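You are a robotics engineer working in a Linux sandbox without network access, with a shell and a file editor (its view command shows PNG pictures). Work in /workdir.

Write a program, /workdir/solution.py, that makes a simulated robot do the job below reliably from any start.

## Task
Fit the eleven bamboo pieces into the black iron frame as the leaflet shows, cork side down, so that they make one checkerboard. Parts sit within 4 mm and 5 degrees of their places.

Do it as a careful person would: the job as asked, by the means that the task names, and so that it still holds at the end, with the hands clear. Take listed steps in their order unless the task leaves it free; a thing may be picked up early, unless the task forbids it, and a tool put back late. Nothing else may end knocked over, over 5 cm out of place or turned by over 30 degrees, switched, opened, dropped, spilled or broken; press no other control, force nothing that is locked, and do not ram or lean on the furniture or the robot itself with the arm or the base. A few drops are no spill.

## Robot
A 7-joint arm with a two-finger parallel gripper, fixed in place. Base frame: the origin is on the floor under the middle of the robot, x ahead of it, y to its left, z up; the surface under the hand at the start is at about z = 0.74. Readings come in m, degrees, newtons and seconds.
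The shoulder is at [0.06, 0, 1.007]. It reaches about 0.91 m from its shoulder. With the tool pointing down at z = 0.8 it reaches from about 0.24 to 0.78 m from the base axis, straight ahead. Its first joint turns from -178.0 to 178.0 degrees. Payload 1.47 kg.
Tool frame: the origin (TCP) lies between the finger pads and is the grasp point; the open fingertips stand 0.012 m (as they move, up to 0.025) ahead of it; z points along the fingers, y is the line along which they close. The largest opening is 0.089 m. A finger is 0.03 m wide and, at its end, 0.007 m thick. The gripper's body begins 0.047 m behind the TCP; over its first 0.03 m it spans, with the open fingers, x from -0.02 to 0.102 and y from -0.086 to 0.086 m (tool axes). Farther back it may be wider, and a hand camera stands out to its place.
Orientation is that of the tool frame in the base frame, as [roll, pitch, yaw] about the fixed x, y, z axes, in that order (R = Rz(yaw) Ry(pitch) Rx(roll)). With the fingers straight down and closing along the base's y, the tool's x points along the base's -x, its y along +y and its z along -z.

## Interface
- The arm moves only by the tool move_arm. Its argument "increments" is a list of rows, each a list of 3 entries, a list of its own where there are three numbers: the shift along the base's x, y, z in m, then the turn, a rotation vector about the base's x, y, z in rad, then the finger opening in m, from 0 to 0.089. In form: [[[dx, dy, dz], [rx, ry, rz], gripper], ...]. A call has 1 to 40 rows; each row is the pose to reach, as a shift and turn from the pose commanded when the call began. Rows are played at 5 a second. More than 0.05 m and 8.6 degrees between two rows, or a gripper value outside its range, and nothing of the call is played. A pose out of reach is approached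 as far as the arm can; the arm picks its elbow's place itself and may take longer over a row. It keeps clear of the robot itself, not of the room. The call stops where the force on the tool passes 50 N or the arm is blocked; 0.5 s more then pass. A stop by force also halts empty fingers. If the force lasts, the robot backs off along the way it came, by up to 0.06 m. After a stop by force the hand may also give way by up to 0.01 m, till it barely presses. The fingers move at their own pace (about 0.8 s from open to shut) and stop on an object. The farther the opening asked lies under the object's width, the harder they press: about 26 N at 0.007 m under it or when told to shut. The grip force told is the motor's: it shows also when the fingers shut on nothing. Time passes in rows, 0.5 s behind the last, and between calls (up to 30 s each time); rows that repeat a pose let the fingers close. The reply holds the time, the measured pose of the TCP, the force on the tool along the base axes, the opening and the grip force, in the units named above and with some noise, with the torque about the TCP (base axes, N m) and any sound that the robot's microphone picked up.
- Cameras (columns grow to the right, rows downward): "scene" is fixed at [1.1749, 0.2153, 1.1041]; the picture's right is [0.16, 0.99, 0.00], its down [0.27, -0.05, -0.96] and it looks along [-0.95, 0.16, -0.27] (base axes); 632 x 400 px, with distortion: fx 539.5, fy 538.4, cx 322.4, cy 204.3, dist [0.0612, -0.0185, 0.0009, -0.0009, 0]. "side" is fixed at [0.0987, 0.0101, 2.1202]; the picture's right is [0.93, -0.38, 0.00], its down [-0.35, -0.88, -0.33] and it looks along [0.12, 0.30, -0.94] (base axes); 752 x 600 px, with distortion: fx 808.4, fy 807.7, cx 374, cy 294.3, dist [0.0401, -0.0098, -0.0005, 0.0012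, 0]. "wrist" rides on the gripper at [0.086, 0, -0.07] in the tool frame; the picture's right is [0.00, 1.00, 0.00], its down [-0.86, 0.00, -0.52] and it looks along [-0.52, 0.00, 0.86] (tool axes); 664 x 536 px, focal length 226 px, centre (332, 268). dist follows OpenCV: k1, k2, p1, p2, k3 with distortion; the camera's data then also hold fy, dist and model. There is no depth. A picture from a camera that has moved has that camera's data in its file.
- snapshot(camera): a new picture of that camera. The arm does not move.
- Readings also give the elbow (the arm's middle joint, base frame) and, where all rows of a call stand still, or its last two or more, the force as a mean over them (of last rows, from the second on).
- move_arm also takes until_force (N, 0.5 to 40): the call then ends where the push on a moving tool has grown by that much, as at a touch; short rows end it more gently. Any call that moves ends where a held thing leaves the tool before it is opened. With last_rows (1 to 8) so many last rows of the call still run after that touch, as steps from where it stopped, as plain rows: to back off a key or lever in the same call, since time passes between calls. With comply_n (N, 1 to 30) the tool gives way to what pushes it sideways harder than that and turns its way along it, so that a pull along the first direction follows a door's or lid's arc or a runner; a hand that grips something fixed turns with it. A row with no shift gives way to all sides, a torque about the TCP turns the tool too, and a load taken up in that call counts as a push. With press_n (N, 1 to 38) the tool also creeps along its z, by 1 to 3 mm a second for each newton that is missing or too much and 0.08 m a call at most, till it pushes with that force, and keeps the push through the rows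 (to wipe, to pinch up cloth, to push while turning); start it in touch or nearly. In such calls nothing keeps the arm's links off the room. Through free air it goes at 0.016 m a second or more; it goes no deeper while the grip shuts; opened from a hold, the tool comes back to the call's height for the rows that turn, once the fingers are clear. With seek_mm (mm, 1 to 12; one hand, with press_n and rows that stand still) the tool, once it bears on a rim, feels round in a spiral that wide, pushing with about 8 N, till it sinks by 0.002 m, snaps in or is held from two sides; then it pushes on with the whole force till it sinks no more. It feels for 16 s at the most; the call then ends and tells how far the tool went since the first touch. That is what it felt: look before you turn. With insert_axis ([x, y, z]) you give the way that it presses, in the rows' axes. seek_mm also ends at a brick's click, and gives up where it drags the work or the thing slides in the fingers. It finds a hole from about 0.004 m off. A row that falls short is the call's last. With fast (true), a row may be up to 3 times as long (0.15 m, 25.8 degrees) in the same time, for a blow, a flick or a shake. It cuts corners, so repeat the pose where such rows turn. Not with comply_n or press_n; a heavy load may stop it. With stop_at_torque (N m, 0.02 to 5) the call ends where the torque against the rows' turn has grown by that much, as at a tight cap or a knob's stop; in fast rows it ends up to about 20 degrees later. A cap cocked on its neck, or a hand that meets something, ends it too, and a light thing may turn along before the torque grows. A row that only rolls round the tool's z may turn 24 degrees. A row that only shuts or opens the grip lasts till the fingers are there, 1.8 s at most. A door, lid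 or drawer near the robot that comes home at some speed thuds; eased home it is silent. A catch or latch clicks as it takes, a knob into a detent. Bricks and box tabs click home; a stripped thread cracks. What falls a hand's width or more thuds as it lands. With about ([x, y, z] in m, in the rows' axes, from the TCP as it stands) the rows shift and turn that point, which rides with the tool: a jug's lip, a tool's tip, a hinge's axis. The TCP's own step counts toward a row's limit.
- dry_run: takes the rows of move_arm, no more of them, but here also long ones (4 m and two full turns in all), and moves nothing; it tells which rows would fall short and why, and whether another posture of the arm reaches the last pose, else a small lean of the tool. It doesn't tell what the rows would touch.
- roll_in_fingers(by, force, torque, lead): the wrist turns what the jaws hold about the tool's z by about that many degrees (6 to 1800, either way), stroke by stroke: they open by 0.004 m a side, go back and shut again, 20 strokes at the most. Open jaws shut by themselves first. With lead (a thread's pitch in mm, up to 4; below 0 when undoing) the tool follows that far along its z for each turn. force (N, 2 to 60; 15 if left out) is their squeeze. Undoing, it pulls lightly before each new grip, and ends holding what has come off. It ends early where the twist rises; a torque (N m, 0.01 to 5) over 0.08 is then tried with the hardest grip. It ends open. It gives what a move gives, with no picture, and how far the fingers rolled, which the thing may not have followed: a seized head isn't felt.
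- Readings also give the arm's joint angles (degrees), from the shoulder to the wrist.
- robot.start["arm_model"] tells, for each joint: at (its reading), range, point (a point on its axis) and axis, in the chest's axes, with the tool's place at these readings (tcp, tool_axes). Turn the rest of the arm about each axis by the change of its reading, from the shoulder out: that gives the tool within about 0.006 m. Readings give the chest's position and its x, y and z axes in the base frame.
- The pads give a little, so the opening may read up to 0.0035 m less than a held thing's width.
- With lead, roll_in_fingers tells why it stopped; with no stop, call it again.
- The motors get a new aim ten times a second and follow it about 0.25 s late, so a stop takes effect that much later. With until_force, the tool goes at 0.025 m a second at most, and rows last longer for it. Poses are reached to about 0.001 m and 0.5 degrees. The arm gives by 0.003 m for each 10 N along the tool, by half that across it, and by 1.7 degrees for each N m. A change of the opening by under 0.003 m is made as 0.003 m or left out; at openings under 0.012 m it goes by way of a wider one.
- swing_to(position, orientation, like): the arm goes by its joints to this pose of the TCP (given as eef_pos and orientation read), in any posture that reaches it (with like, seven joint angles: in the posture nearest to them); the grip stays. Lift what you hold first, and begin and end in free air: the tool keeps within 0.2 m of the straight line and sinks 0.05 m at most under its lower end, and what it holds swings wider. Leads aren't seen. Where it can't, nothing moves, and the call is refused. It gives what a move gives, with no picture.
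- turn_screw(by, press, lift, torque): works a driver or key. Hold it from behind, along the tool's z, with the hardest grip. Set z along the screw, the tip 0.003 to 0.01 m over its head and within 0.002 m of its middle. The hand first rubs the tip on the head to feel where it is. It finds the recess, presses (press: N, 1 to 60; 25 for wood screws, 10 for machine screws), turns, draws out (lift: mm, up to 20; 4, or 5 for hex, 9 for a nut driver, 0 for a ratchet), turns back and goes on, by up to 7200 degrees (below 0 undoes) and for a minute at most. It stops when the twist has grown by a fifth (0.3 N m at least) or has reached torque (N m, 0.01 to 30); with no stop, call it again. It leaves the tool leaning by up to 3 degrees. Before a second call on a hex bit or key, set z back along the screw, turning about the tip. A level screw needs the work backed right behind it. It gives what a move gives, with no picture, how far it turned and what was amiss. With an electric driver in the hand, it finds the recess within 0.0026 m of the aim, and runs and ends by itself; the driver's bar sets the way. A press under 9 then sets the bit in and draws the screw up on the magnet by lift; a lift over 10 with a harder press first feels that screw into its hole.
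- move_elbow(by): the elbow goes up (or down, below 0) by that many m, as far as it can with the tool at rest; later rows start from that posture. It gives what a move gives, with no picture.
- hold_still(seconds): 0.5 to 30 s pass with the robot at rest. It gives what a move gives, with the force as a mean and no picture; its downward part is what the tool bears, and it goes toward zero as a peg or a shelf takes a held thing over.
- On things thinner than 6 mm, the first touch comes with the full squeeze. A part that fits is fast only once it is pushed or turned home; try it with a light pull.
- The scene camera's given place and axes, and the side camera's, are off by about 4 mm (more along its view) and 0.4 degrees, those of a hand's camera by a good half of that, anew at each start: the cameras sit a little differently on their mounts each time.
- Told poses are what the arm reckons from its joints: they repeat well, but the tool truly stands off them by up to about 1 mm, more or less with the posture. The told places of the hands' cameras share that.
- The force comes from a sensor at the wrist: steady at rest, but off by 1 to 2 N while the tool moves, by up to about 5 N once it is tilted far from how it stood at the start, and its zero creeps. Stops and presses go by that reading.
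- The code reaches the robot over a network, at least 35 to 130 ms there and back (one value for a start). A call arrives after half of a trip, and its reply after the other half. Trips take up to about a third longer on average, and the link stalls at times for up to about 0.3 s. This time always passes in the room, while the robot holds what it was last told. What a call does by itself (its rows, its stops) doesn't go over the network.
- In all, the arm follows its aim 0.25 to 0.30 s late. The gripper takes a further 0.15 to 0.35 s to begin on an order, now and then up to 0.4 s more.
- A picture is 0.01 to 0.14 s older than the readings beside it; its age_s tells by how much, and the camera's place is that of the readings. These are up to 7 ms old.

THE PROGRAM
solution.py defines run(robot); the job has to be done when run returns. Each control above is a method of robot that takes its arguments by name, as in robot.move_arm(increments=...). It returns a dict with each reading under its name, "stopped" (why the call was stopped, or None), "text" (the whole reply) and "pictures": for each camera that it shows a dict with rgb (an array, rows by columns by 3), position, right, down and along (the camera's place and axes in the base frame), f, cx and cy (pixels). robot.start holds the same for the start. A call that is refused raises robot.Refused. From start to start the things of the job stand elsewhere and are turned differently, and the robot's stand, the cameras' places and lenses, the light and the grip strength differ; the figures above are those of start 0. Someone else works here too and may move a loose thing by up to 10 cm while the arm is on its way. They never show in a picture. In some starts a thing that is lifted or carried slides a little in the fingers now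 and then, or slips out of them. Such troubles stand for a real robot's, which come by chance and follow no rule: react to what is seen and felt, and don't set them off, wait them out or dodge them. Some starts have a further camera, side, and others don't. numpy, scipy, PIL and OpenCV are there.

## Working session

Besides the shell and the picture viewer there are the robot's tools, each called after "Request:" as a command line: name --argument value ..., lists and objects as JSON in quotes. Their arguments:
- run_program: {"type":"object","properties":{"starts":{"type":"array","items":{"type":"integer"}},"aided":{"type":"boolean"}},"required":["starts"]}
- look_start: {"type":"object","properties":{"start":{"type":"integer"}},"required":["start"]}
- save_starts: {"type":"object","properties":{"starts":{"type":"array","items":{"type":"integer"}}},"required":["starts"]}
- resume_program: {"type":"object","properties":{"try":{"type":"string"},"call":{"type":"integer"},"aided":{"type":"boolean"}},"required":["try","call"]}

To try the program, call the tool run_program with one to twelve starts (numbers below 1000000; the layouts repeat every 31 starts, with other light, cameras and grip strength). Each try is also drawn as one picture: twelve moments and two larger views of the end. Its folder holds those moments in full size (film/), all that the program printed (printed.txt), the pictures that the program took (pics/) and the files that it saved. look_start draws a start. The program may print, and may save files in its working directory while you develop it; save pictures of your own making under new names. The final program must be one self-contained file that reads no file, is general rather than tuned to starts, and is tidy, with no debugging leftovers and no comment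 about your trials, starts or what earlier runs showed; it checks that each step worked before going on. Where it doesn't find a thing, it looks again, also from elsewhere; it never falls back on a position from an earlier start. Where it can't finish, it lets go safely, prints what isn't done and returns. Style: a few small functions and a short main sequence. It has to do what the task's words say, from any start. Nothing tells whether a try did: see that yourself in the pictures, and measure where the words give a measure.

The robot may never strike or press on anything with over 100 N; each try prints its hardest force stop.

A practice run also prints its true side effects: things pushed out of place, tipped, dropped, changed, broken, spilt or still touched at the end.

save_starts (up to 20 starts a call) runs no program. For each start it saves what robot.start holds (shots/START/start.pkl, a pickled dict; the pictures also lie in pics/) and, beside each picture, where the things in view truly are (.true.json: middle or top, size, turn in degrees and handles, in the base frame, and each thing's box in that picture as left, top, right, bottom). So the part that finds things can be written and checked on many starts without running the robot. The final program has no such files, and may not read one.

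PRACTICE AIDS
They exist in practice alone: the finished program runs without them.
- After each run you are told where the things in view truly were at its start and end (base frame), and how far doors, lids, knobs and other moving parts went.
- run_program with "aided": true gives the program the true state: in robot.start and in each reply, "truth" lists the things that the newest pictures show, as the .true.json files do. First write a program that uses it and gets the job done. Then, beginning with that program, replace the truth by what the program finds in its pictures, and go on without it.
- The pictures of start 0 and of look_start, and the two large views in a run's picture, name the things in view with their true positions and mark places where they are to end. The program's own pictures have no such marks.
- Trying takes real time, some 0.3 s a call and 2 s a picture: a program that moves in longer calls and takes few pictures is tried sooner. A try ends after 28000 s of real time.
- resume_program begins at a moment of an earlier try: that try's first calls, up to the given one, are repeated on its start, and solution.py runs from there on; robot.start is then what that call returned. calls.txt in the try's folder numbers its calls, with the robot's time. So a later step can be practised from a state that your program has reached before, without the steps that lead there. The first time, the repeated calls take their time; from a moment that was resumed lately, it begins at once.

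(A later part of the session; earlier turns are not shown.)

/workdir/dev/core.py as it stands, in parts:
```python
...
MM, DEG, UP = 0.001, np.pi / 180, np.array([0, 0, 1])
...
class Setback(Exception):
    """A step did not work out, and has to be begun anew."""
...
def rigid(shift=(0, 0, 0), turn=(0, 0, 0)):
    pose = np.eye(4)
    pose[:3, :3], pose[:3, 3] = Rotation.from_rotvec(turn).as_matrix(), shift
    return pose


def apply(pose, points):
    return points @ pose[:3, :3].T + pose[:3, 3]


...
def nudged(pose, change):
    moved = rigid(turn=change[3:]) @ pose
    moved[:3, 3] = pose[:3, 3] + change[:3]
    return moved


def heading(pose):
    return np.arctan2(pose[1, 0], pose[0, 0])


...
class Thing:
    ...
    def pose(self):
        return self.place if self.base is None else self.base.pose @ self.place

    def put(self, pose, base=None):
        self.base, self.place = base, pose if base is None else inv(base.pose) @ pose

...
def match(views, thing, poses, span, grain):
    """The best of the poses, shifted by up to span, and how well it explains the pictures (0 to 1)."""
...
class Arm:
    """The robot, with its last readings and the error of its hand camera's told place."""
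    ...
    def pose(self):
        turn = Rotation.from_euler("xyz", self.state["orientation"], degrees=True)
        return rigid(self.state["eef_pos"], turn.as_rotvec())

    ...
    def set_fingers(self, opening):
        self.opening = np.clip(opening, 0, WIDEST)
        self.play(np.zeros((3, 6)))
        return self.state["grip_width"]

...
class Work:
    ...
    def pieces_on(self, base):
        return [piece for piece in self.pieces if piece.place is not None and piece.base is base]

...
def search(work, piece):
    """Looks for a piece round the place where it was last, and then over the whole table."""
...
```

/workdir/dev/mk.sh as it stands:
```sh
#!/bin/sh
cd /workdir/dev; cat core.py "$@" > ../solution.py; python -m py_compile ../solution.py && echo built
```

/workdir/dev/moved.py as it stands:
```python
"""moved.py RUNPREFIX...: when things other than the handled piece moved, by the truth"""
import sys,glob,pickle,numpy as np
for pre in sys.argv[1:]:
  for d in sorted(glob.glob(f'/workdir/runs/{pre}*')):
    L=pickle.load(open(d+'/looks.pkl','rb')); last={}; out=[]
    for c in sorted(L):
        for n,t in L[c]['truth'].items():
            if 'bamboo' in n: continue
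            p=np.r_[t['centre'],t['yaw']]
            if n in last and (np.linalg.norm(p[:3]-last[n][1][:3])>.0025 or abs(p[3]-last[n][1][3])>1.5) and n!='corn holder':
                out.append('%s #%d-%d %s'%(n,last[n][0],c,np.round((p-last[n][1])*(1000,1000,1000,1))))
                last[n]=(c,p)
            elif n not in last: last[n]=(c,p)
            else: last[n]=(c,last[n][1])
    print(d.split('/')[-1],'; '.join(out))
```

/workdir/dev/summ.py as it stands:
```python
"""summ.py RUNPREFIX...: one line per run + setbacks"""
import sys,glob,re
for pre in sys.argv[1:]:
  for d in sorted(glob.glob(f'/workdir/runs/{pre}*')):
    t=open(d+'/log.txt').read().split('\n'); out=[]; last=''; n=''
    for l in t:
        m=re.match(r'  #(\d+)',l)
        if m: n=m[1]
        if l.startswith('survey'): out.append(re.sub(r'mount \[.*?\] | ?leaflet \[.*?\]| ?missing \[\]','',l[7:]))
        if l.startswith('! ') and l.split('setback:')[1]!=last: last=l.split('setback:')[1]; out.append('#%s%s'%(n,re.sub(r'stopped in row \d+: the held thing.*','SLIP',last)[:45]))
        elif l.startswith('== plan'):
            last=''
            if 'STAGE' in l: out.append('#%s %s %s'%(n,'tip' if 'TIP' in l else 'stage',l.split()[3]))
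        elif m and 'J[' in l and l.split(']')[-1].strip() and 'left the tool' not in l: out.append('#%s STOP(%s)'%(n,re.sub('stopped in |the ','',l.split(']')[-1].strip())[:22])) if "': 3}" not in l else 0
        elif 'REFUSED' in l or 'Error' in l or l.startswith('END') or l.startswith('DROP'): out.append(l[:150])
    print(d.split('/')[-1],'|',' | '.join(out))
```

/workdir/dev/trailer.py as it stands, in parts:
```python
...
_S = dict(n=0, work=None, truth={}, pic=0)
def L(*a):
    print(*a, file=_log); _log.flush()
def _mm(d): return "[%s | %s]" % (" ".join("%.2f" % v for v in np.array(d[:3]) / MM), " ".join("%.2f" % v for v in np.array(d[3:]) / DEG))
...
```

Request:
run_program --starts '[17,47,49,50,52,53,54,55]' --aided true

```text
start 17: the program ran to its end; ended at 470 s after 279 calls; force stops 0; side effects: none; picture: runs/018_start17/film.png
truly, at the start (base frame, m): iron frame middle [0.41, 0.565, 0.749], turned 0.0 degrees; long bamboo piece middle [0.312, 0.355, 0.75], turned -134.0 degrees; square bamboo piece middle [0.501, 0.365, 0.75], turned 39.0 degrees; corner bamboo piece middle [0.669, 0.354, 0.75], turned -96.0 degrees; hooked bamboo piece middle [0.416, 0.349, 0.75], turned 33.0 degrees; stepped bamboo piece middle [0.612, 0.476, 0.75], turned -34.0 degrees; tee bamboo piece middle [0.233, 0.52, 0.75], turned 167.0 degrees; notched bamboo piece middle [0.621, 0.59, 0.75], turned 57.0 degrees; thick bamboo piece middle [0.221, 0.613, 0.75], turned 96.0 degrees; zigzag bamboo piece middle [0.122, 0.677, 0.75], turned -48.0 degrees; angle bamboo piece middle [0.587, 0.359, 0.75], turned 112.0 degrees; crooked bamboo piece middle [0.205, 0.375, 0.75], turned -173.0 degrees
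truly, at the end (base frame, m): iron frame middle [0.41, 0.565, 0.749], turned 0.0 degrees; long bamboo piece middle [0.368, 0.491, 0.758], turned 0.0 degrees; square bamboo piece middle [0.409, 0.523, 0.758], turned -180.0 degrees; corner bamboo piece middle [0.347, 0.544, 0.758], turned 0.0 degrees; hooked bamboo piece middle [0.431, 0.512, 0.758], turned 0.0 degrees; stepped bamboo piece middle [0.346, 0.575, 0.758], turned 0.0 degrees; tee bamboo piece middle [0.473, 0.554, 0.758], turned -1.0 degrees; notched bamboo piece middle [0.463, 0.586, 0.758], turned 0.0 degrees; thick bamboo piece middle [0.473, 0.512, 0.758], turned 0.0 degrees; zigzag bamboo piece middle [0.379, 0.575, 0.758], turned 0.0 degrees; angle bamboo piece middle [0.357, 0.533, 0.758], turned 0.0 degrees; crooked bamboo piece middle [0.421, 0.575, 0.758], turned 0.0 degrees; leaflet middle [0.424, 0.781, 0.873], turned 1.0 degrees; corn holder middle [0.034, 0.52, 0.749], turned 160.0 degrees; corn holder middle [-0.007, 0.616, 0.749], turned -165.0 degrees; half corn cob middle [-0.01, 0.378, 0.762], turned -10.0 degrees
All eleven pieces sit in the frame.
calls 279 seated 11 cpu 38

start 47: the program ran to its end; ended at 414 s after 240 calls; force stops 0; side effects: none; picture: runs/018_start47/film.png
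truly, at the start (base frame, m): iron frame middle [0.314, 0.487, 0.749], turned -4.0 degrees; long bamboo piece middle [0.458, 0.308, 0.75], turned 170.0 degrees; square bamboo piece middle [0.37, 0.324, 0.75], turned -27.0 degrees; corner bamboo piece middle [0.468, 0.378, 0.75], turned -179.0 degrees; hooked bamboo piece middle [0.255, 0.324, 0.75], turned -93.0 degrees; stepped bamboo piece middle [0.509, 0.488, 0.75], turned 138.0 degrees; tee bamboo piece middle [0.126, 0.39, 0.75], turned 20.0 degrees; notched bamboo piece middle [0.577, 0.401, 0.75], turned -86.0 degrees; thick bamboo piece middle [-0.009, 0.601, 0.75], turned -83.0 degrees; zigzag bamboo piece middle [0.141, 0.568, 0.75], turned 111.0 degrees; angle bamboo piece middle [0.566, 0.307, 0.75], turned -167.0 degrees; crooked bamboo piece middle [0.038, 0.423, 0.75], turned 94.0 degrees; half corn cob middle [-0.11, 0.328, 0.762], turned -10.0 degrees; corn holder middle [-0.066, 0.47, 0.749], turned 160.0 degrees; corn holder middle [-0.153, 0.454, 0.749], turned 120.0 degrees; corn holder middle [-0.107, 0.566, 0.749], turned -165.0 degrees
truly, at the end (base frame, m): iron frame middle [0.314, 0.487, 0.749], turned -4.0 degrees; long bamboo piece middle [0.267, 0.415, 0.758], turned -4.0 degrees; square bamboo piece middle [0.311, 0.444, 0.758], turned -4.0 degrees; corner bamboo piece middle [0.25, 0.469, 0.758], turned -4.0 degrees; hooked bamboo piece middle [0.331, 0.433, 0.758], turned -4.0 degrees; stepped bamboo piece middle [0.252, 0.5, 0.758], turned -5.0 degrees; tee bamboo piece middle [0.377, 0.471, 0.758], turned -4.0 degrees; notched bamboo piece middle [0.368, 0.503, 0.758], turned -4.0 degrees; thick bamboo piece middle [0.373, 0.429, 0.758], turned -5.0 degrees; zigzag bamboo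 piece middle [0.284, 0.498, 0.758], turned -3.0 degrees; angle bamboo piece middle [0.259, 0.458, 0.758], turned -4.0 degrees; crooked bamboo piece middle [0.325, 0.496, 0.758], turned 176.0 degrees; leaflet middle [0.335, 0.729, 0.873], turned 2.0 degrees; corn holder middle [-0.066, 0.47, 0.749], turned 160.0 degrees; half corn cob middle [-0.11, 0.328, 0.762], turned -10.0 degrees; corn holder middle [-0.107, 0.566, 0.749], turned -165.0 degrees
All eleven pieces sit in the frame.
calls 240 seated 11 cpu 32

start 49: the program ran to its end; ended at 551 s after 312 calls; force stops 0; side effects: none; picture: runs/018_start49/film.png
truly, at the start (base frame, m): iron frame middle [0.405, 0.508, 0.749], turned -6.0 degrees; long bamboo piece middle [0.388, 0.334, 0.75], turned 49.0 degrees; square bamboo piece middle [0.102, 0.345, 0.75], turned 178.0 degrees; corner bamboo piece middle [0.584, 0.435, 0.75], turned 152.0 degrees; hooked bamboo piece middle [0.154, 0.57, 0.75], turned -101.0 degrees; stepped bamboo piece middle [0.665, 0.313, 0.75], turned -177.0 degrees; tee bamboo piece middle [0.244, 0.31, 0.75], turned 11.0 degrees; notched bamboo piece middle [0.551, 0.574, 0.75], turned 93.0 degrees; thick bamboo piece middle [0.251, 0.587, 0.75], turned 90.0 degrees; zigzag bamboo piece middle [0.127, 0.49, 0.75], turned -5.0 degrees; angle bamboo piece middle [0.54, 0.327, 0.75], turned 129.0 degrees; crooked bamboo piece middle [0.222, 0.424, 0.75], turned 170.0 degrees
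truly, at the end (base frame, m): iron frame middle [0.405, 0.508, 0.749], turned -6.0 degrees; long bamboo piece middle [0.355, 0.438, 0.758], turned -6.0 degrees; square bamboo piece middle [0.4, 0.465, 0.758], turned 174.0 degrees; corner bamboo piece middle [0.34, 0.493, 0.758], turned -6.0 degrees; hooked bamboo piece middle [0.419, 0.453, 0.758], turned -6.0 degrees; stepped bamboo piece middle [0.343, 0.524, 0.758], turned -5.0 degrees; tee bamboo piece middle [0.466, 0.491, 0.758], turned -7.0 degrees; notched bamboo piece middle [0.459, 0.523, 0.758], turned -5.0 degrees; thick bamboo piece middle [0.461, 0.448, 0.758], turned -6.0 degrees; zigzag bamboo piece middle [0.375, 0.521, 0.758], turned -6.0 degrees; angle bamboo piece middle [0.349, 0.481, 0.758], turned -6.0 degrees; crooked bamboo piece middle [0.416, 0.516, 0.758], turned 174.0 degrees; leaflet middle [0.41, 0.737, 0.873], turned 0.0 degrees; corn holder middle [0.034, 0.47, 0.749], turned 160.0 degrees; corn holder middle [-0.007, 0.566, 0.749], turned -165.0 degrees; half corn cob middle [-0.01, 0.328, 0.762], turned -10.0 degrees
All eleven pieces sit in the frame.
calls 312 seated 11 cpu 42

start 50: the program ran to its end; ended at 400 s after 234 calls; force stops 0; side effects: none; picture: runs/018_start50/film.png
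truly, at the start (base frame, m): iron frame middle [0.372, 0.511, 0.749], turned -1.0 degrees; long bamboo piece middle [0.205, 0.46, 0.75], turned -1.0 degrees; square bamboo piece middle [0.091, 0.324, 0.75], turned 116.0 degrees; corner bamboo piece middle [0.575, 0.581, 0.75], turned 31.0 degrees; hooked bamboo piece middle [0.179, 0.398, 0.75], turned -55.0 degrees; stepped bamboo piece middle [0.371, 0.304, 0.75], turned -118.0 degrees; tee bamboo piece middle [0.202, 0.525, 0.75], turned 119.0 degrees; notched bamboo piece middle [0.6, 0.336, 0.75], turned 77.0 degrees; thick bamboo piece middle [0.279, 0.307, 0.75], turned -59.0 degrees; zigzag bamboo piece middle [0.066, 0.581, 0.75], turned 177.0 degrees; angle bamboo piece middle [0.477, 0.34, 0.75], turned 31.0 degrees; crooked bamboo piece middle [0.077, 0.445, 0.75], turned 113.0 degrees; corn holder middle [-0.103, 0.454, 0.749], turned 120.0 degrees; corn holder middle [-0.016, 0.47, 0.749], turned 160.0 degrees; half corn cob middle [-0.06, 0.328, 0.762], turned -10.0 degrees; corn holder middle [-0.057, 0.566, 0.749], turned -165.0 degrees
truly, at the end (base frame, m): iron frame middle [0.372, 0.511, 0.749], turned -1.0 degrees; long bamboo piece middle [0.329, 0.437, 0.758], turned 0.0 degrees; square bamboo piece middle [0.371, 0.468, 0.758], turned 180.0 degrees; corner bamboo piece middle [0.309, 0.49, 0.758], turned 0.0 degrees; hooked bamboo piece middle [0.391, 0.458, 0.758], turned 0.0 degrees; stepped bamboo piece middle [0.309, 0.521, 0.758], turned 0.0 degrees; tee bamboo piece middle [0.434, 0.499, 0.758], turned -1.0 degrees; notched bamboo piece middle [0.424, 0.531, 0.758], turned 0.0 degrees; thick bamboo piece middle [0.433, 0.457, 0.758], turned 0.0 degrees; zigzag bamboo piece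 middle [0.34, 0.521, 0.758], turned 0.0 degrees; angle bamboo piece middle [0.319, 0.479, 0.758], turned 0.0 degrees; crooked bamboo piece middle [0.382, 0.521, 0.758], turned 179.0 degrees; leaflet middle [0.36, 0.737, 0.873], turned 0.0 degrees; corn holder middle [-0.016, 0.47, 0.749], turned 160.0 degrees; corn holder middle [-0.057, 0.566, 0.749], turned -165.0 degrees; half corn cob middle [-0.06, 0.328, 0.762], turned -10.0 degrees
All eleven pieces sit in the frame.
calls 234 seated 11 cpu 29

start 52: the program ran to its end; ended at 379 s after 225 calls; force stops 0; side effects: none; picture: runs/018_start52/film.png
truly, at the start (base frame, m): iron frame middle [0.317, 0.597, 0.749], turned -1.0 degrees; long bamboo piece middle [0.518, 0.385, 0.75], turned -145.0 degrees; square bamboo piece middle [0.539, 0.567, 0.75], turned 56.0 degrees; corner bamboo piece middle [0.477, 0.482, 0.75], turned 178.0 degrees; hooked bamboo piece middle [0.157, 0.399, 0.75], turned 116.0 degrees; stepped bamboo piece middle [0.464, 0.555, 0.75], turned -12.0 degrees; tee bamboo piece middle [0.142, 0.511, 0.75], turned -10.0 degrees; notched bamboo piece middle [0.285, 0.409, 0.75], turned -11.0 degrees; thick bamboo piece middle [0.113, 0.661, 0.75], turned -113.0 degrees; zigzag bamboo piece middle [0.021, 0.397, 0.75], turned -3.0 degrees; angle bamboo piece middle [0.504, 0.678, 0.75], turned -112.0 degrees; crooked bamboo piece middle [0.035, 0.525, 0.75], turned 105.0 degrees
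truly, at the end (base frame, m): iron frame middle [0.317, 0.597, 0.749], turned -1.0 degrees; long bamboo piece middle [0.274, 0.523, 0.758], turned -1.0 degrees; square bamboo piece middle [0.317, 0.554, 0.758], turned 179.0 degrees; corner bamboo piece middle [0.254, 0.576, 0.758], turned -1.0 degrees; hooked bamboo piece middle [0.337, 0.543, 0.758], turned -1.0 degrees; stepped bamboo piece middle [0.254, 0.607, 0.758], turned -1.0 degrees; tee bamboo piece middle [0.38, 0.584, 0.758], turned -1.0 degrees; notched bamboo piece middle [0.37, 0.616, 0.758], turned -1.0 degrees; thick bamboo piece middle [0.379, 0.542, 0.758], turned -1.0 degrees; zigzag bamboo piece middle [0.286, 0.608, 0.758], turned -1.0 degrees; angle bamboo piece middle [0.264, 0.565, 0.758], turned -2.0 degrees; crooked bamboo piece middle [0.328, 0.607, 0.758], turned 179.0 degrees; leaflet middle [0.31, 0.837, 0.873], turned 0.0 degrees; corn holder middle [-0.066, 0.57, 0.749], turned 160.0 degrees; half corn cob middle [-0.11, 0.428, 0.762], turned -10.0 degrees; corn holder middle [-0.107, 0.666, 0.749], turned -165.0 degrees
All eleven pieces sit in the frame.
calls 225 seated 11 cpu 26

start 53: the program ran to its end; ended at 349 s after 213 calls; force stops 0; side effects: none; picture: runs/018_start53/film.png
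truly, at the start (base frame, m): iron frame middle [0.368, 0.497, 0.749], turned 0.0 degrees; long bamboo piece middle [0.358, 0.362, 0.75], turned 6.0 degrees; square bamboo piece middle [0.292, 0.3, 0.75], turned 149.0 degrees; corner bamboo piece middle [0.375, 0.295, 0.75], turned -29.0 degrees; hooked bamboo piece middle [0.212, 0.323, 0.75], turned -155.0 degrees; stepped bamboo piece middle [0.517, 0.36, 0.75], turned -145.0 degrees; tee bamboo piece middle [0.216, 0.448, 0.75], turned 95.0 degrees; notched bamboo piece middle [0.542, 0.532, 0.75], turned -127.0 degrees; thick bamboo piece middle [0.222, 0.515, 0.75], turned -97.0 degrees; zigzag bamboo piece middle [0.107, 0.427, 0.75], turned -115.0 degrees; angle bamboo piece middle [0.617, 0.434, 0.75], turned 104.0 degrees; crooked bamboo piece middle [0.081, 0.321, 0.75], turned -42.0 degrees; corn holder middle [-0.016, 0.47, 0.749], turned 160.0 degrees; half corn cob middle [-0.06, 0.328, 0.762], turned -10.0 degrees; leaflet middle [0.36, 0.73, 0.873], turned -2.0 degrees; corn holder middle [-0.103, 0.454, 0.749], turned 120.0 degrees
truly, at the end (base frame, m): iron frame middle [0.368, 0.497, 0.749], turned 0.0 degrees; long bamboo piece middle [0.325, 0.423, 0.758], turned 0.0 degrees; square bamboo piece middle [0.367, 0.454, 0.758], turned 179.0 degrees; corner bamboo piece middle [0.304, 0.475, 0.758], turned 0.0 degrees; hooked bamboo piece middle [0.388, 0.443, 0.758], turned -1.0 degrees; stepped bamboo piece middle [0.305, 0.507, 0.758], turned 0.0 degrees; tee bamboo piece middle [0.43, 0.485, 0.758], turned 1.0 degrees; notched bamboo piece middle [0.42, 0.517, 0.758], turned -1.0 degrees; thick bamboo piece middle [0.431, 0.443, 0.758], turned 0.0 degrees; zigzag bamboo piece middle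 [0.336, 0.506, 0.758], turned 0.0 degrees; angle bamboo piece middle [0.315, 0.465, 0.758], turned -1.0 degrees; crooked bamboo piece middle [0.378, 0.506, 0.758], turned 0.0 degrees; leaflet middle [0.36, 0.73, 0.873], turned -2.0 degrees; corn holder middle [-0.016, 0.47, 0.749], turned 160.0 degrees; corn holder middle [-0.057, 0.566, 0.749], turned -165.0 degrees; half corn cob middle [-0.06, 0.328, 0.762], turned -10.0 degrees
All eleven pieces sit in the frame.
calls 213 seated 11 cpu 29

start 54: the program ran to its end; ended at 392 s after 229 calls; force stops 0; side effects: none; picture: runs/018_start54/film.png
truly, at the start (base frame, m): iron frame middle [0.398, 0.57, 0.749], turned 2.0 degrees; long bamboo piece middle [0.465, 0.324, 0.75], turned 8.0 degrees; square bamboo piece middle [0.654, 0.347, 0.75], turned 80.0 degrees; corner bamboo piece middle [0.544, 0.573, 0.75], turned -125.0 degrees; hooked bamboo piece middle [0.164, 0.358, 0.75], turned 108.0 degrees; stepped bamboo piece middle [0.431, 0.415, 0.75], turned -1.0 degrees; tee bamboo piece middle [0.505, 0.4, 0.75], turned 2.0 degrees; notched bamboo piece middle [0.643, 0.584, 0.75], turned 122.0 degrees; thick bamboo piece middle [0.136, 0.651, 0.75], turned -93.0 degrees; zigzag bamboo piece middle [0.24, 0.529, 0.75], turned -158.0 degrees; angle bamboo piece middle [0.621, 0.447, 0.75], turned 170.0 degrees; crooked bamboo piece middle [0.349, 0.375, 0.75], turned -158.0 degrees; half corn cob middle [-0.01, 0.378, 0.762], turned -10.0 degrees; corn holder middle [0.034, 0.52, 0.749], turned 160.0 degrees
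truly, at the end (base frame, m): iron frame middle [0.398, 0.57, 0.749], turned 2.0 degrees; long bamboo piece middle [0.359, 0.495, 0.758], turned 2.0 degrees; square bamboo piece middle [0.4, 0.528, 0.758], turned -178.0 degrees; corner bamboo piece middle [0.336, 0.546, 0.758], turned 2.0 degrees; hooked bamboo piece middle [0.421, 0.518, 0.758], turned 2.0 degrees; stepped bamboo piece middle [0.335, 0.577, 0.758], turned 2.0 degrees; tee bamboo piece middle [0.462, 0.561, 0.758], turned 2.0 degrees; notched bamboo piece middle [0.45, 0.592, 0.758], turned 2.0 degrees; thick bamboo piece middle [0.462, 0.519, 0.758], turned 1.0 degrees; zigzag bamboo piece middle [0.366, 0.579, 0.758], turned 2.0 degrees; angle bamboo piece middle [0.347, 0.537, 0.758], turned 2.0 degrees; crooked bamboo piece middle [0.408, 0.58, 0.758], turned 2.0 degrees; leaflet middle [0.41, 0.787, 0.873], turned 0.0 degrees; corn holder middle [0.034, 0.52, 0.749], turned 160.0 degrees; corn holder middle [-0.007, 0.616, 0.749], turned -165.0 degrees; half corn cob middle [-0.01, 0.378, 0.762], turned -10.0 degrees
All eleven pieces sit in the frame.
calls 229 seated 11 cpu 30

start 55: the program ran to its end; ended at 378 s after 228 calls; force stops 0; side effects: none; picture: runs/018_start55/film.png
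truly, at the start (base frame, m): iron frame middle [0.46, 0.515, 0.749], turned 0.0 degrees; long bamboo piece middle [0.635, 0.343, 0.75], turned 26.0 degrees; square bamboo piece middle [0.73, 0.324, 0.75], turned -45.0 degrees; corner bamboo piece middle [0.435, 0.346, 0.75], turned 126.0 degrees; hooked bamboo piece middle [0.355, 0.267, 0.75], turned 118.0 degrees; stepped bamboo piece middle [0.608, 0.451, 0.75], turned 8.0 degrees; tee bamboo piece middle [0.262, 0.463, 0.75], turned 97.0 degrees; notched bamboo piece middle [0.701, 0.427, 0.75], turned 26.0 degrees; thick bamboo piece middle [0.317, 0.362, 0.75], turned -129.0 degrees; zigzag bamboo piece middle [0.239, 0.557, 0.75], turned -176.0 degrees; angle bamboo piece middle [0.652, 0.566, 0.75], turned 169.0 degrees; crooked bamboo piece middle [0.208, 0.317, 0.75], turned -45.0 degrees; corn holder middle [0.084, 0.47, 0.749], turned 160.0 degrees; corn holder middle [-0.003, 0.454, 0.749], turned 120.0 degrees; corn holder middle [0.043, 0.566, 0.749], turned -165.0 degrees; half corn cob middle [0.04, 0.328, 0.762], turned -10.0 degrees
truly, at the end (base frame, m): iron frame middle [0.46, 0.515, 0.749], turned 0.0 degrees; long bamboo piece middle [0.418, 0.441, 0.758], turned 0.0 degrees; square bamboo piece middle [0.46, 0.472, 0.758], turned 0.0 degrees; corner bamboo piece middle [0.397, 0.493, 0.758], turned 0.0 degrees; hooked bamboo piece middle [0.481, 0.462, 0.758], turned 0.0 degrees; stepped bamboo piece middle [0.397, 0.524, 0.758], turned 0.0 degrees; tee bamboo piece middle [0.523, 0.503, 0.758], turned 0.0 degrees; notched bamboo piece middle [0.512, 0.535, 0.758], turned 0.0 degrees; thick bamboo piece middle [0.523, 0.462, 0.758], turned 0.0 degrees; zigzag bamboo piece middle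 [0.429, 0.525, 0.758], turned 0.0 degrees; angle bamboo piece middle [0.407, 0.483, 0.758], turned 0.0 degrees; crooked bamboo piece middle [0.47, 0.524, 0.758], turned 0.0 degrees; leaflet middle [0.47, 0.73, 0.873], turned 1.0 degrees; corn holder middle [0.084, 0.47, 0.749], turned 160.0 degrees; corn holder middle [0.043, 0.566, 0.749], turned -165.0 degrees; half corn cob middle [0.04, 0.328, 0.762], turned -10.0 degrees
All eleven pieces sit in the frame.
calls 228 seated 11 cpu 32
```

```bash
cd /workdir/dev; python summ.py 018 | cut -c1-600; python moved.py 018 | grep "#"; cat > stats.py <<'EOF'
"""stats.py RUNPREFIX...: margins seen in the logs"""
import sys,glob,re,numpy as np
held=[];lying=[];frame=[];seat=[];F=[];err=[]
for pre in sys.argv[1:]:
  for d in sorted(glob.glob(f'/workdir/runs/{pre}*')):
    ctx=''
    for l in open(d+'/log.txt'):
        if l.startswith(' > '): ctx=l[3:].strip()
        m=re.match(r'    fit (frame|piece \d+) n\d+ ([\d.]+)',l)
        if m:
            s=(float(m[2]),d.split('/')[-1][4:])
            (frame if m[1]=='frame' else dict(measure_piece=lying,insert=held,check_seats=seat).get(ctx,[])).append(s)
        m=re.search(r"'until_force': (\d+)\} .* F(\[.*?\]) J",l)
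        if m: F.append((round(np.linalg.norm(eval(m[2])),1),d.split('/')[-1][4:]))
for n,a in dict(held=held,lying=lying,frame=frame,seat=seat).items():
    v=np.array([x[0] for x in a]); print(n,len(v),np.percentile(v,[1,5,25,50]).round(2),[x for x in sorted(a)[:6]])
print('F',sorted(F)[-5:])
EOF
python stats.py 017 018
```

```text
018_start17 |  | #140 piece 7 has slid in the fingers | #205 SLIP | #213 tip 10 | END seated 11
018_start47 |  | #140 SLIP | END seated 11
018_start49 |  | #23 SLIP | #175 SLIP | #191 SLIP | #208 piece 8 has slid in the fingers | #260 piece 10 has slid in the fingers | END seated 11
018_start50 |  | END seated 11
018_start52 |  | END seated 11
018_start53 |  | END seated 11
018_start54 |  | #69 stage 4 | END seated 11
018_start55 |  | #125 stage 7 | END seated 11
018_start52 half corn cob #29-31 [-180.    0.    0.    6.]; half corn cob #31-37 [180.   0.   0.  -6.]
held 157 [0.88 0.91 0.94 0.96] [(0.75, 'start17'), (0.87, 'start47'), (0.88, 'start5'), (0.89, 'start11'), (0.89, 'start47'), (0.89, 'start47')]
lying 194 [0.46 0.88 0.93 0.95] [(0.07, 'start8'), (0.15, 'start10'), (0.48, 'start11'), (0.57, 'start11'), (0.74, 'start14'), (0.79, 'start10')]
frame 338 [0.76 0.89 0.95 0.97] [(0.25, 'start54'), (0.29, 'start49'), (0.68, 'start13'), (0.75, 'start11'), (0.79, 'start50'), (0.81, 'start8')]
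seat 308 [0.87 0.91 0.94 0.95] [(0.84, 'start5'), (0.84, 'start5'), (0.86, 'start13'), (0.87, 'start52'), (0.88, 'start13'), (0.88, 'start49')]
F [(np.float64(2.6), 'start17'), (np.float64(3.1), 'start5'), (np.float64(3.6), 'start13'), (np.float64(4.4), 'start13'), (np.float64(7.8), 'start5')]
```

```bash
cd /workdir/dev; cat > stress3.py <<'EOF'

# the frame is believed elsewhere now and then; pieces are dropped just beside their slots
import random as _random
_LEFT = dict(frame=3, drop=5)
def _seed(k): _random.seed(_S["n"] * 1000 + k + int(abs(_S["work"].arm.pose[0, 3]) * 1e4))
def _shake(work, k):
    _seed(k)
    if _LEFT["frame"] and _random.random() < 0.12:
        _LEFT["frame"] -= 1
        a, d = _random.uniform(-np.pi, 0), _random.uniform(0.03, 0.1)
        change = np.r_[apply(rigid(turn=(0, 0, heading(work.leaflet))), d * np.array([np.cos(a), np.sin(a), 0])), 0, 0, _random.uniform(-20, 20) * DEG]
        work.frame.put(nudged(work.frame.pose, change)); L("DROP frame belief", _mm(change))
_advance, _insert, _settle = advance, insert, Arm.settle
def advance(work, piece): _shake(work, 1); _advance(work, piece)
def insert(work, piece): _shake(work, 2); _insert(work, piece)
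def _settle2(self, goal):
    _seed(3)
    if _LEFT["drop"] and len(_S["work"].pieces_on(_S["work"].frame)) > 1 and _random.random() < 0.45:
        _LEFT["drop"] -= 1
        a, d = _random.uniform(-np.pi, np.pi), _random.choice([0.002, 0.0025, 0.003, 0.004, 0.006, 0.01])
        change = np.array([d * np.cos(a), d * np.sin(a), 0, 0, 0, _random.uniform(-4, 4) * DEG]); L("DROP beside", _mm(change))
        _settle(self, nudged(goal, change))
        was = self.opening; self.set_fingers(self.state["grip_width"] + 0.008); self.opening = self.state["grip_width"]
        raise Setback("stopped in row 1: the held thing left the tool (test)")
    _settle(self, goal)
Arm.settle = _settle2
EOF
./mk.sh trailer.py stress3.py
```

```text
built
```

Request:
run_program --starts '[56,58,59,60,61,62]' --aided true

```text
start 56: the program ran to its end; ended at 348 s after 246 calls; force stops 0; side effects: none; picture: runs/019_start56/film.png
truly, at the start (base frame, m): iron frame middle [0.41, 0.565, 0.749], turned 0.0 degrees; long bamboo piece middle [0.217, 0.529, 0.75], turned -151.0 degrees; square bamboo piece middle [0.596, 0.567, 0.75], turned 29.0 degrees; corner bamboo piece middle [0.448, 0.352, 0.75], turned 111.0 degrees; hooked bamboo piece middle [0.362, 0.415, 0.75], turned -65.0 degrees; stepped bamboo piece middle [0.652, 0.335, 0.75], turned -114.0 degrees; tee bamboo piece middle [0.258, 0.625, 0.75], turned 67.0 degrees; notched bamboo piece middle [0.557, 0.398, 0.75], turned 179.0 degrees; thick bamboo piece middle [0.135, 0.653, 0.75], turned -6.0 degrees; zigzag bamboo piece middle [0.115, 0.514, 0.75], turned -84.0 degrees; angle bamboo piece middle [0.648, 0.431, 0.75], turned 96.0 degrees; crooked bamboo piece middle [0.175, 0.36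, 0.75], turned 162.0 degrees; half corn cob middle [-0.01, 0.378, 0.762], turned -10.0 degrees
truly, at the end (base frame, m): iron frame middle [0.41, 0.565, 0.749], turned 0.0 degrees; long bamboo piece middle [0.217, 0.53, 0.75], turned -152.0 degrees; square bamboo piece middle [0.596, 0.567, 0.75], turned 29.0 degrees; corner bamboo piece middle [0.448, 0.352, 0.75], turned 111.0 degrees; hooked bamboo piece middle [0.362, 0.415, 0.75], turned -65.0 degrees; stepped bamboo piece middle [0.347, 0.573, 0.758], turned -2.0 degrees; tee bamboo piece middle [0.258, 0.625, 0.75], turned 67.0 degrees; notched bamboo piece middle [0.557, 0.398, 0.75], turned 179.0 degrees; thick bamboo piece middle [0.135, 0.653, 0.75], turned -6.0 degrees; zigzag bamboo piece middle [0.38, 0.575, 0.758], turned 0.0 degrees; angle bamboo piece middle [0.648, 0.431, 0.75], turned 96.0 degrees; crooked bamboo piece middle [0.215, 0.47, 0.763], turned -78.0 degrees; corn holder middle [0.034, 0.52, 0.749], turned 160.0 degrees; half corn cob middle [-0.01, 0.379, 0.763], turned -10.0 degrees; corn holder middle [-0.007, 0.616, 0.749], turned -165.0 degrees; corn holder middle [-0.053, 0.504, 0.749], turned 120.0 degrees
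solution.py:1316: RuntimeWarning: invalid value encountered in arccos
  L("    fit %s n%d %.2f moved %s %s %s mytilt %.0f" % (t.name, len(poses), r, _mm(difference(poses[0], t.pose)), rel, _terr(t), np.arccos(min(t.pose[2, 2], 1)) / DEG))
Not done: piece 3, piece 4, piece 5, piece 6, piece 7, piece 8, piece 9, piece 10, piece 11 (there is no room to put piece 3 down)
calls 246 seated 2 cpu 38

start 58: the program ran to its end; ended at 859 s after 473 calls; force stops 0; side effects: none; picture: runs/019_start58/film.png
truly, at the start (base frame, m): iron frame middle [0.41, 0.565, 0.749], turned 0.0 degrees; long bamboo piece middle [0.435, 0.441, 0.75], turned -177.0 degrees; square bamboo piece middle [0.601, 0.348, 0.75], turned -33.0 degrees; corner bamboo piece middle [0.508, 0.329, 0.75], turned -174.0 degrees; hooked bamboo piece middle [0.318, 0.419, 0.75], turned 93.0 degrees; stepped bamboo piece middle [0.422, 0.372, 0.75], turned 178.0 degrees; tee bamboo piece middle [0.15, 0.759, 0.75], turned 22.0 degrees; notched bamboo piece middle [0.58, 0.578, 0.75], turned 147.0 degrees; thick bamboo piece middle [0.223, 0.5, 0.75], turned -172.0 degrees; zigzag bamboo piece middle [0.13, 0.557, 0.75], turned 172.0 degrees; angle bamboo piece middle [0.575, 0.448, 0.75], turned 96.0 degrees; crooked bamboo piece middle [0.134, 0.366, 0.75], turned 110.0 degrees; half corn cob middle [-0.01, 0.378, 0.762], turned -10.0 degrees; corn holder middle [0.034, 0.52, 0.749], turned 160.0 degrees; corn holder middle [-0.053, 0.504, 0.749], turned 120.0 degrees; half corn cob middle [-0.19, 0.378, 0.762], turned -4.0 degrees
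truly, at the end (base frame, m): iron frame middle [0.41, 0.565, 0.749], turned 0.0 degrees; long bamboo piece middle [0.368, 0.491, 0.758], turned 0.0 degrees; square bamboo piece middle [0.41, 0.523, 0.758], turned 179.0 degrees; corner bamboo piece middle [0.347, 0.544, 0.758], turned 0.0 degrees; hooked bamboo piece middle [0.431, 0.512, 0.758], turned 0.0 degrees; stepped bamboo piece middle [0.347, 0.575, 0.758], turned -1.0 degrees; tee bamboo piece middle [0.473, 0.554, 0.758], turned 0.0 degrees; notched bamboo piece middle [0.463, 0.586, 0.758], turned 0.0 degrees; thick bamboo piece middle [0.473, 0.513, 0.758], turned 0.0 degrees; zigzag bamboo piece middle [0.379, 0.575, 0.758], turned 0.0 degrees; angle bamboo piece middle [0.357, 0.533, 0.758], turned 0.0 degrees; crooked bamboo piece middle [0.421, 0.575, 0.758], turned -180.0 degrees; leaflet middle [0.418, 0.78, 0.873], turned 2.0 degrees; corn holder middle [0.034, 0.52, 0.749], turned 160.0 degrees; corn holder middle [-0.007, 0.616, 0.749], turned -165.0 degrees; half corn cob middle [-0.01, 0.378, 0.762], turned -10.0 degrees
All eleven pieces sit in the frame.
calls 473 seated 11 cpu 91

start 59: the program ran to its end; ended at 633 s after 367 calls; force stops 0; side effects: none; picture: runs/019_start59/film.png
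truly, at the start (base frame, m): iron frame middle [0.411, 0.5, 0.749], turned 0.0 degrees; long bamboo piece middle [0.382, 0.322, 0.75], turned -108.0 degrees; square bamboo piece middle [0.64, 0.489, 0.75], turned 1.0 degrees; corner bamboo piece middle [0.631, 0.299, 0.75], turned 72.0 degrees; hooked bamboo piece middle [0.251, 0.403, 0.75], turned -112.0 degrees; stepped bamboo piece middle [0.501, 0.34, 0.75], turned 174.0 degrees; tee bamboo piece middle [0.234, 0.557, 0.75], turned -74.0 degrees; notched bamboo piece middle [0.574, 0.577, 0.75], turned 75.0 degrees; thick bamboo piece middle [0.121, 0.366, 0.75], turned 13.0 degrees; zigzag bamboo piece middle [0.157, 0.477, 0.75], turned 175.0 degrees; angle bamboo piece middle [0.613, 0.391, 0.75], turned -52.0 degrees; crooked bamboo piece middle [0.111, 0.593, 0.75], turned -76.0 degrees; half corn cob middle [-0.01, 0.328, 0.762], turned -10.0 degrees; corn holder middle [0.034, 0.47, 0.749], turned 160.0 degrees; corn holder middle [-0.053, 0.454, 0.749], turned 120.0 degrees; corn holder middle [-0.007, 0.566, 0.749], turned -165.0 degrees
truly, at the end (base frame, m): iron frame middle [0.411, 0.5, 0.749], turned 0.0 degrees; long bamboo piece middle [0.369, 0.425, 0.758], turned 0.0 degrees; square bamboo piece middle [0.41, 0.458, 0.758], turned -180.0 degrees; corner bamboo piece middle [0.348, 0.478, 0.758], turned 0.0 degrees; hooked bamboo piece middle [0.431, 0.447, 0.758], turned 1.0 degrees; stepped bamboo piece middle [0.348, 0.509, 0.758], turned 0.0 degrees; tee bamboo piece middle [0.474, 0.49, 0.758], turned 0.0 degrees; notched bamboo piece middle [0.464, 0.521, 0.758], turned 0.0 degrees; thick bamboo piece middle [0.473, 0.448, 0.758], turned 0.0 degrees; zigzag bamboo piece middle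 [0.38, 0.51, 0.758], turned 0.0 degrees; angle bamboo piece middle [0.358, 0.468, 0.758], turned 0.0 degrees; crooked bamboo piece middle [0.422, 0.51, 0.758], turned 0.0 degrees; leaflet middle [0.41, 0.737, 0.873], turned 0.0 degrees; corn holder middle [0.034, 0.47, 0.749], turned 160.0 degrees; corn holder middle [-0.007, 0.566, 0.749], turned -165.0 degrees; half corn cob middle [-0.01, 0.328, 0.762], turned -10.0 degrees
All eleven pieces sit in the frame.
calls 367 seated 11 cpu 60

start 60: the program ran to its end; ended at 856 s after 439 calls; force stops 0; side effects: none; picture: runs/019_start60/film.png
truly, at the start (base frame, m): iron frame middle [0.364, 0.518, 0.749], turned 1.0 degrees; long bamboo piece middle [0.482, 0.318, 0.75], turned -146.0 degrees; square bamboo piece middle [0.51, 0.581, 0.75], turned 168.0 degrees; corner bamboo piece middle [0.139, 0.346, 0.75], turned 48.0 degrees; hooked bamboo piece middle [0.185, 0.429, 0.75], turned 11.0 degrees; stepped bamboo piece middle [0.525, 0.496, 0.75], turned -73.0 degrees; tee bamboo piece middle [0.2, 0.568, 0.75], turned -155.0 degrees; notched bamboo piece middle [0.586, 0.578, 0.75], turned -124.0 degrees; thick bamboo piece middle [0.32, 0.363, 0.75], turned 77.0 degrees; zigzag bamboo piece middle [0.048, 0.582, 0.75], turned -136.0 degrees; angle bamboo piece middle [0.593, 0.346, 0.75], turned 98.0 degrees; crooked bamboo piece middle [0.088, 0.46, 0.75], turned 119.0 degrees; corn holder middle [-0.016, 0.47, 0.749], turned 160.0 degrees; corn holder middle [-0.057, 0.566, 0.749], turned -165.0 degrees; corn holder middle [-0.103, 0.454, 0.749], turned 120.0 degrees; half corn cob middle [-0.06, 0.328, 0.762], turned -10.0 degrees
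truly, at the end (base frame, m): iron frame middle [0.364, 0.518, 0.749], turned 1.0 degrees; long bamboo piece middle [0.323, 0.443, 0.758], turned 0.0 degrees; square bamboo piece middle [0.371, 0.476, 0.758], turned -179.0 degrees; corner bamboo piece middle [0.302, 0.495, 0.758], turned 0.0 degrees; hooked bamboo piece middle [0.428, 0.35, 0.75], turned 140.0 degrees; stepped bamboo piece middle [0.301, 0.527, 0.758], turned 0.0 degrees; tee bamboo piece middle [0.428, 0.508, 0.758], turned 0.0 degrees; notched bamboo piece middle [0.417, 0.539, 0.758], turned 1.0 degrees; thick bamboo piece middle [0.32, 0.363, 0.75], turned 77.0 degrees; zigzag bamboo piece middle [0.333, 0.528, 0.758], turned 1.0 degrees; angle bamboo piece middle [0.312, 0.485, 0.758], turned 1.0 degrees; crooked bamboo piece middle [0.375, 0.528, 0.758], turned 1.0 degrees; leaflet middle [0.36, 0.737, 0.873], turned 0.0 degrees; corn holder middle [-0.016, 0.47, 0.749], turned 160.0 degrees
Not done: piece 8, piece 10, piece 11 (no grip reaches piece 8 and its slot)
calls 439 seated 8 cpu 128

start 61: the program ran to its end; ended at 673 s after 388 calls; force stops 0; side effects: none; picture: runs/019_start61/film.png
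truly, at the start (base frame, m): iron frame middle [0.412, 0.521, 0.749], turned -1.0 degrees; long bamboo piece middle [0.643, 0.485, 0.75], turned 149.0 degrees; square bamboo piece middle [0.311, 0.374, 0.75], turned 138.0 degrees; corner bamboo piece middle [0.25, 0.301, 0.75], turned 69.0 degrees; hooked bamboo piece middle [0.218, 0.574, 0.75], turned 70.0 degrees; stepped bamboo piece middle [0.674, 0.3, 0.75], turned -81.0 degrees; tee bamboo piece middle [0.14, 0.339, 0.75], turned -179.0 degrees; notched bamboo piece middle [0.548, 0.535, 0.75], turned 89.0 degrees; thick bamboo piece middle [0.442, 0.354, 0.75], turned -76.0 degrees; zigzag bamboo piece middle [0.124, 0.483, 0.75], turned -13.0 degrees; angle bamboo piece middle [0.609, 0.382, 0.75], turned -63.0 degrees; crooked bamboo piece middle [0.225, 0.386, 0.75], turned 173.0 degrees; half corn cob middle [-0.01, 0.328, 0.762], turned -10.0 degrees; corn holder middle [0.033, 0.47, 0.749], turned 160.0 degrees; corn holder middle [-0.053, 0.454, 0.749], turned 120.0 degrees; half corn cob middle [-0.19, 0.328, 0.762], turned -4.0 degrees
truly, at the end (base frame, m): iron frame middle [0.412, 0.521, 0.749], turned -1.0 degrees; long bamboo piece middle [0.369, 0.449, 0.758], turned -1.0 degrees; square bamboo piece middle [0.411, 0.479, 0.758], turned -1.0 degrees; corner bamboo piece middle [0.349, 0.501, 0.758], turned -1.0 degrees; hooked bamboo piece middle [0.432, 0.467, 0.758], turned -2.0 degrees; stepped bamboo piece middle [0.349, 0.532, 0.758], turned -1.0 degrees; tee bamboo piece middle [0.475, 0.508, 0.758], turned -1.0 degrees; notched bamboo piece middle [0.466, 0.54, 0.758], turned -2.0 degrees; thick bamboo piece middle [0.474, 0.466, 0.758], turned -1.0 degrees; zigzag bamboo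 piece middle [0.382, 0.532, 0.758], turned -1.0 degrees; angle bamboo piece middle [0.36, 0.491, 0.758], turned -1.0 degrees; crooked bamboo piece middle [0.423, 0.531, 0.758], turned 179.0 degrees; leaflet middle [0.41, 0.737, 0.873], turned 0.0 degrees; corn holder middle [0.033, 0.47, 0.749], turned 160.0 degrees; corn holder middle [-0.007, 0.566, 0.749], turned -165.0 degrees; half corn cob middle [-0.01, 0.328, 0.762], turned -10.0 degrees
All eleven pieces sit in the frame.
calls 388 seated 11 cpu 74

start 62: the program ran to its end; ended at 714 s after 407 calls; force stops 0; side effects: none; picture: runs/019_start62/film.png
truly, at the start (base frame, m): iron frame middle [0.294, 0.52, 0.749], turned 0.0 degrees; long bamboo piece middle [0.137, 0.345, 0.75], turned -122.0 degrees; square bamboo piece middle [0.214, 0.284, 0.75], turned 126.0 degrees; corner bamboo piece middle [0.346, 0.301, 0.75], turned -33.0 degrees; hooked bamboo piece middle [0.481, 0.332, 0.75], turned -168.0 degrees; stepped bamboo piece middle [0.455, 0.547, 0.75], turned 9.0 degrees; tee bamboo piece middle [0.139, 0.512, 0.75], turned -83.0 degrees; notched bamboo piece middle [0.535, 0.466, 0.75], turned 12.0 degrees; thick bamboo piece middle [0.135, 0.591, 0.75], turned 173.0 degrees; zigzag bamboo piece middle [0.006, 0.577, 0.75], turned -66.0 degrees; angle bamboo piece middle [0.584, 0.377, 0.75], turned -162.0 degrees; crooked bamboo piece middle [0.047, 0.376, 0.75], turned 73.0 degrees
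truly, at the end (base frame, m): iron frame middle [0.294, 0.52, 0.749], turned 0.0 degrees; long bamboo piece middle [0.251, 0.446, 0.758], turned -1.0 degrees; square bamboo piece middle [0.293, 0.478, 0.758], turned 179.0 degrees; corner bamboo piece middle [0.231, 0.499, 0.758], turned -1.0 degrees; hooked bamboo piece middle [0.314, 0.466, 0.758], turned -1.0 degrees; stepped bamboo piece middle [0.23, 0.53, 0.758], turned -1.0 degrees; tee bamboo piece middle [0.357, 0.508, 0.758], turned 0.0 degrees; notched bamboo piece middle [0.346, 0.539, 0.758], turned 0.0 degrees; thick bamboo piece middle [0.356, 0.467, 0.758], turned -1.0 degrees; zigzag bamboo piece middle [0.262, 0.53, 0.758], turned 0.0 degrees; angle bamboo piece middle [0.241, 0.489, 0.758], turned -1.0 degrees; crooked bamboo piece middle [0.304, 0.53, 0.758], turned 0.0 degrees; leaflet middle [0.31, 0.737, 0.873], turned 0.0 degrees; corn holder middle [-0.067, 0.47, 0.749], turned 160.0 degrees; corn holder middle [-0.107, 0.566, 0.749], turned -165.0 degrees; half corn cob middle [-0.11, 0.328, 0.762], turned -10.0 degrees
All eleven pieces sit in the frame.
calls 407 seated 11 cpu 66
```

```bash
cd /workdir/dev; python summ.py 019 | sed 's/DROP beside \[[^]]*\]/DB/g; s/DROP frame belief \[[^]]*\]/DF/g; s/ | / |/g; s/piece //g' | cut -c1-620
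```

```text
019_start56 | |DF |#56 SLIP |DB |#81 SLIP |DF |DB |#105 SLIP |#113 stage 3 |#120 there is no room to put 3 down |#132 tip 3 |#139 STOP(row 12: arm was blocke) |#139 stopped in row 12: the arm was blocked (hand |  #143 swing_to REFUSED it found no way there; nothing moved |#143 there is no room to put 3 down |  #147 swing_to REFUSED it found no way there; nothing moved |  #151 swing_to REFUSED it found no way there; nothing moved |  #155 swing_to REFUSED it found no way there; nothing moved |  #159 swing_to REFUSED it found no way there; nothing moved |  #163 swing_to REFUSED it found no way there; nothing moved |
019_start58 | |DF |DF |#47 STOP(row 9: force on tool c) |#58 3 has slid in the fingers |#83 stage 4 |#112 stage 5 |DB |#140 SLIP |DB |#159 SLIP |DB |#179 SLIP |DB |#214 SLIP |DB |#277 SLIP |#285 stage 8 |#318 8 did not go in |#332 7 does not sit in its slot |DF |#405 SLIP |#413 no grip reaches 10 and its slot |END seated 11
019_start59 | |DF |DF |DB |#112 SLIP |DB |#132 SLIP |DB |#154 SLIP |DB |#184 SLIP |DF |#241 SLIP |DB |#262 SLIP |#270 stage 8 |#277 SLIP |END seated 11
019_start60 | |DF |DB |#60 SLIP |DF |#211 10 has slid in the fingers |DF |#228 the frame is not where it was |DB |#256 SLIP |#276 STOP(row 11: force on tool ) |#282 STOP(row 11: force on tool ) |#283 10 did not go in |#300 8 does not sit in its slot |#308 no grip reaches 8 and its slot |END seated 8
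019_start61 | |DF |DB |#77 SLIP |DF |DF |#94 the frame is not where it was |#110 5 is not where it was |#142 6 has slid in the fingers |DB |#203 SLIP |#211 stage 8 |DB |#255 SLIP |#266 tip 9 |DB |#317 SLIP |DB |#355 SLIP |END seated 11
019_start62 | |DB |#59 SLIP |#95 SLIP |DB |#120 SLIP |DB |#235 SLIP |#244 tip 9 |DB |#273 SLIP |#284 stage 9 |DB |#318 SLIP |DF |#362 stage 11 |#369 SLIP |END seated 11
```

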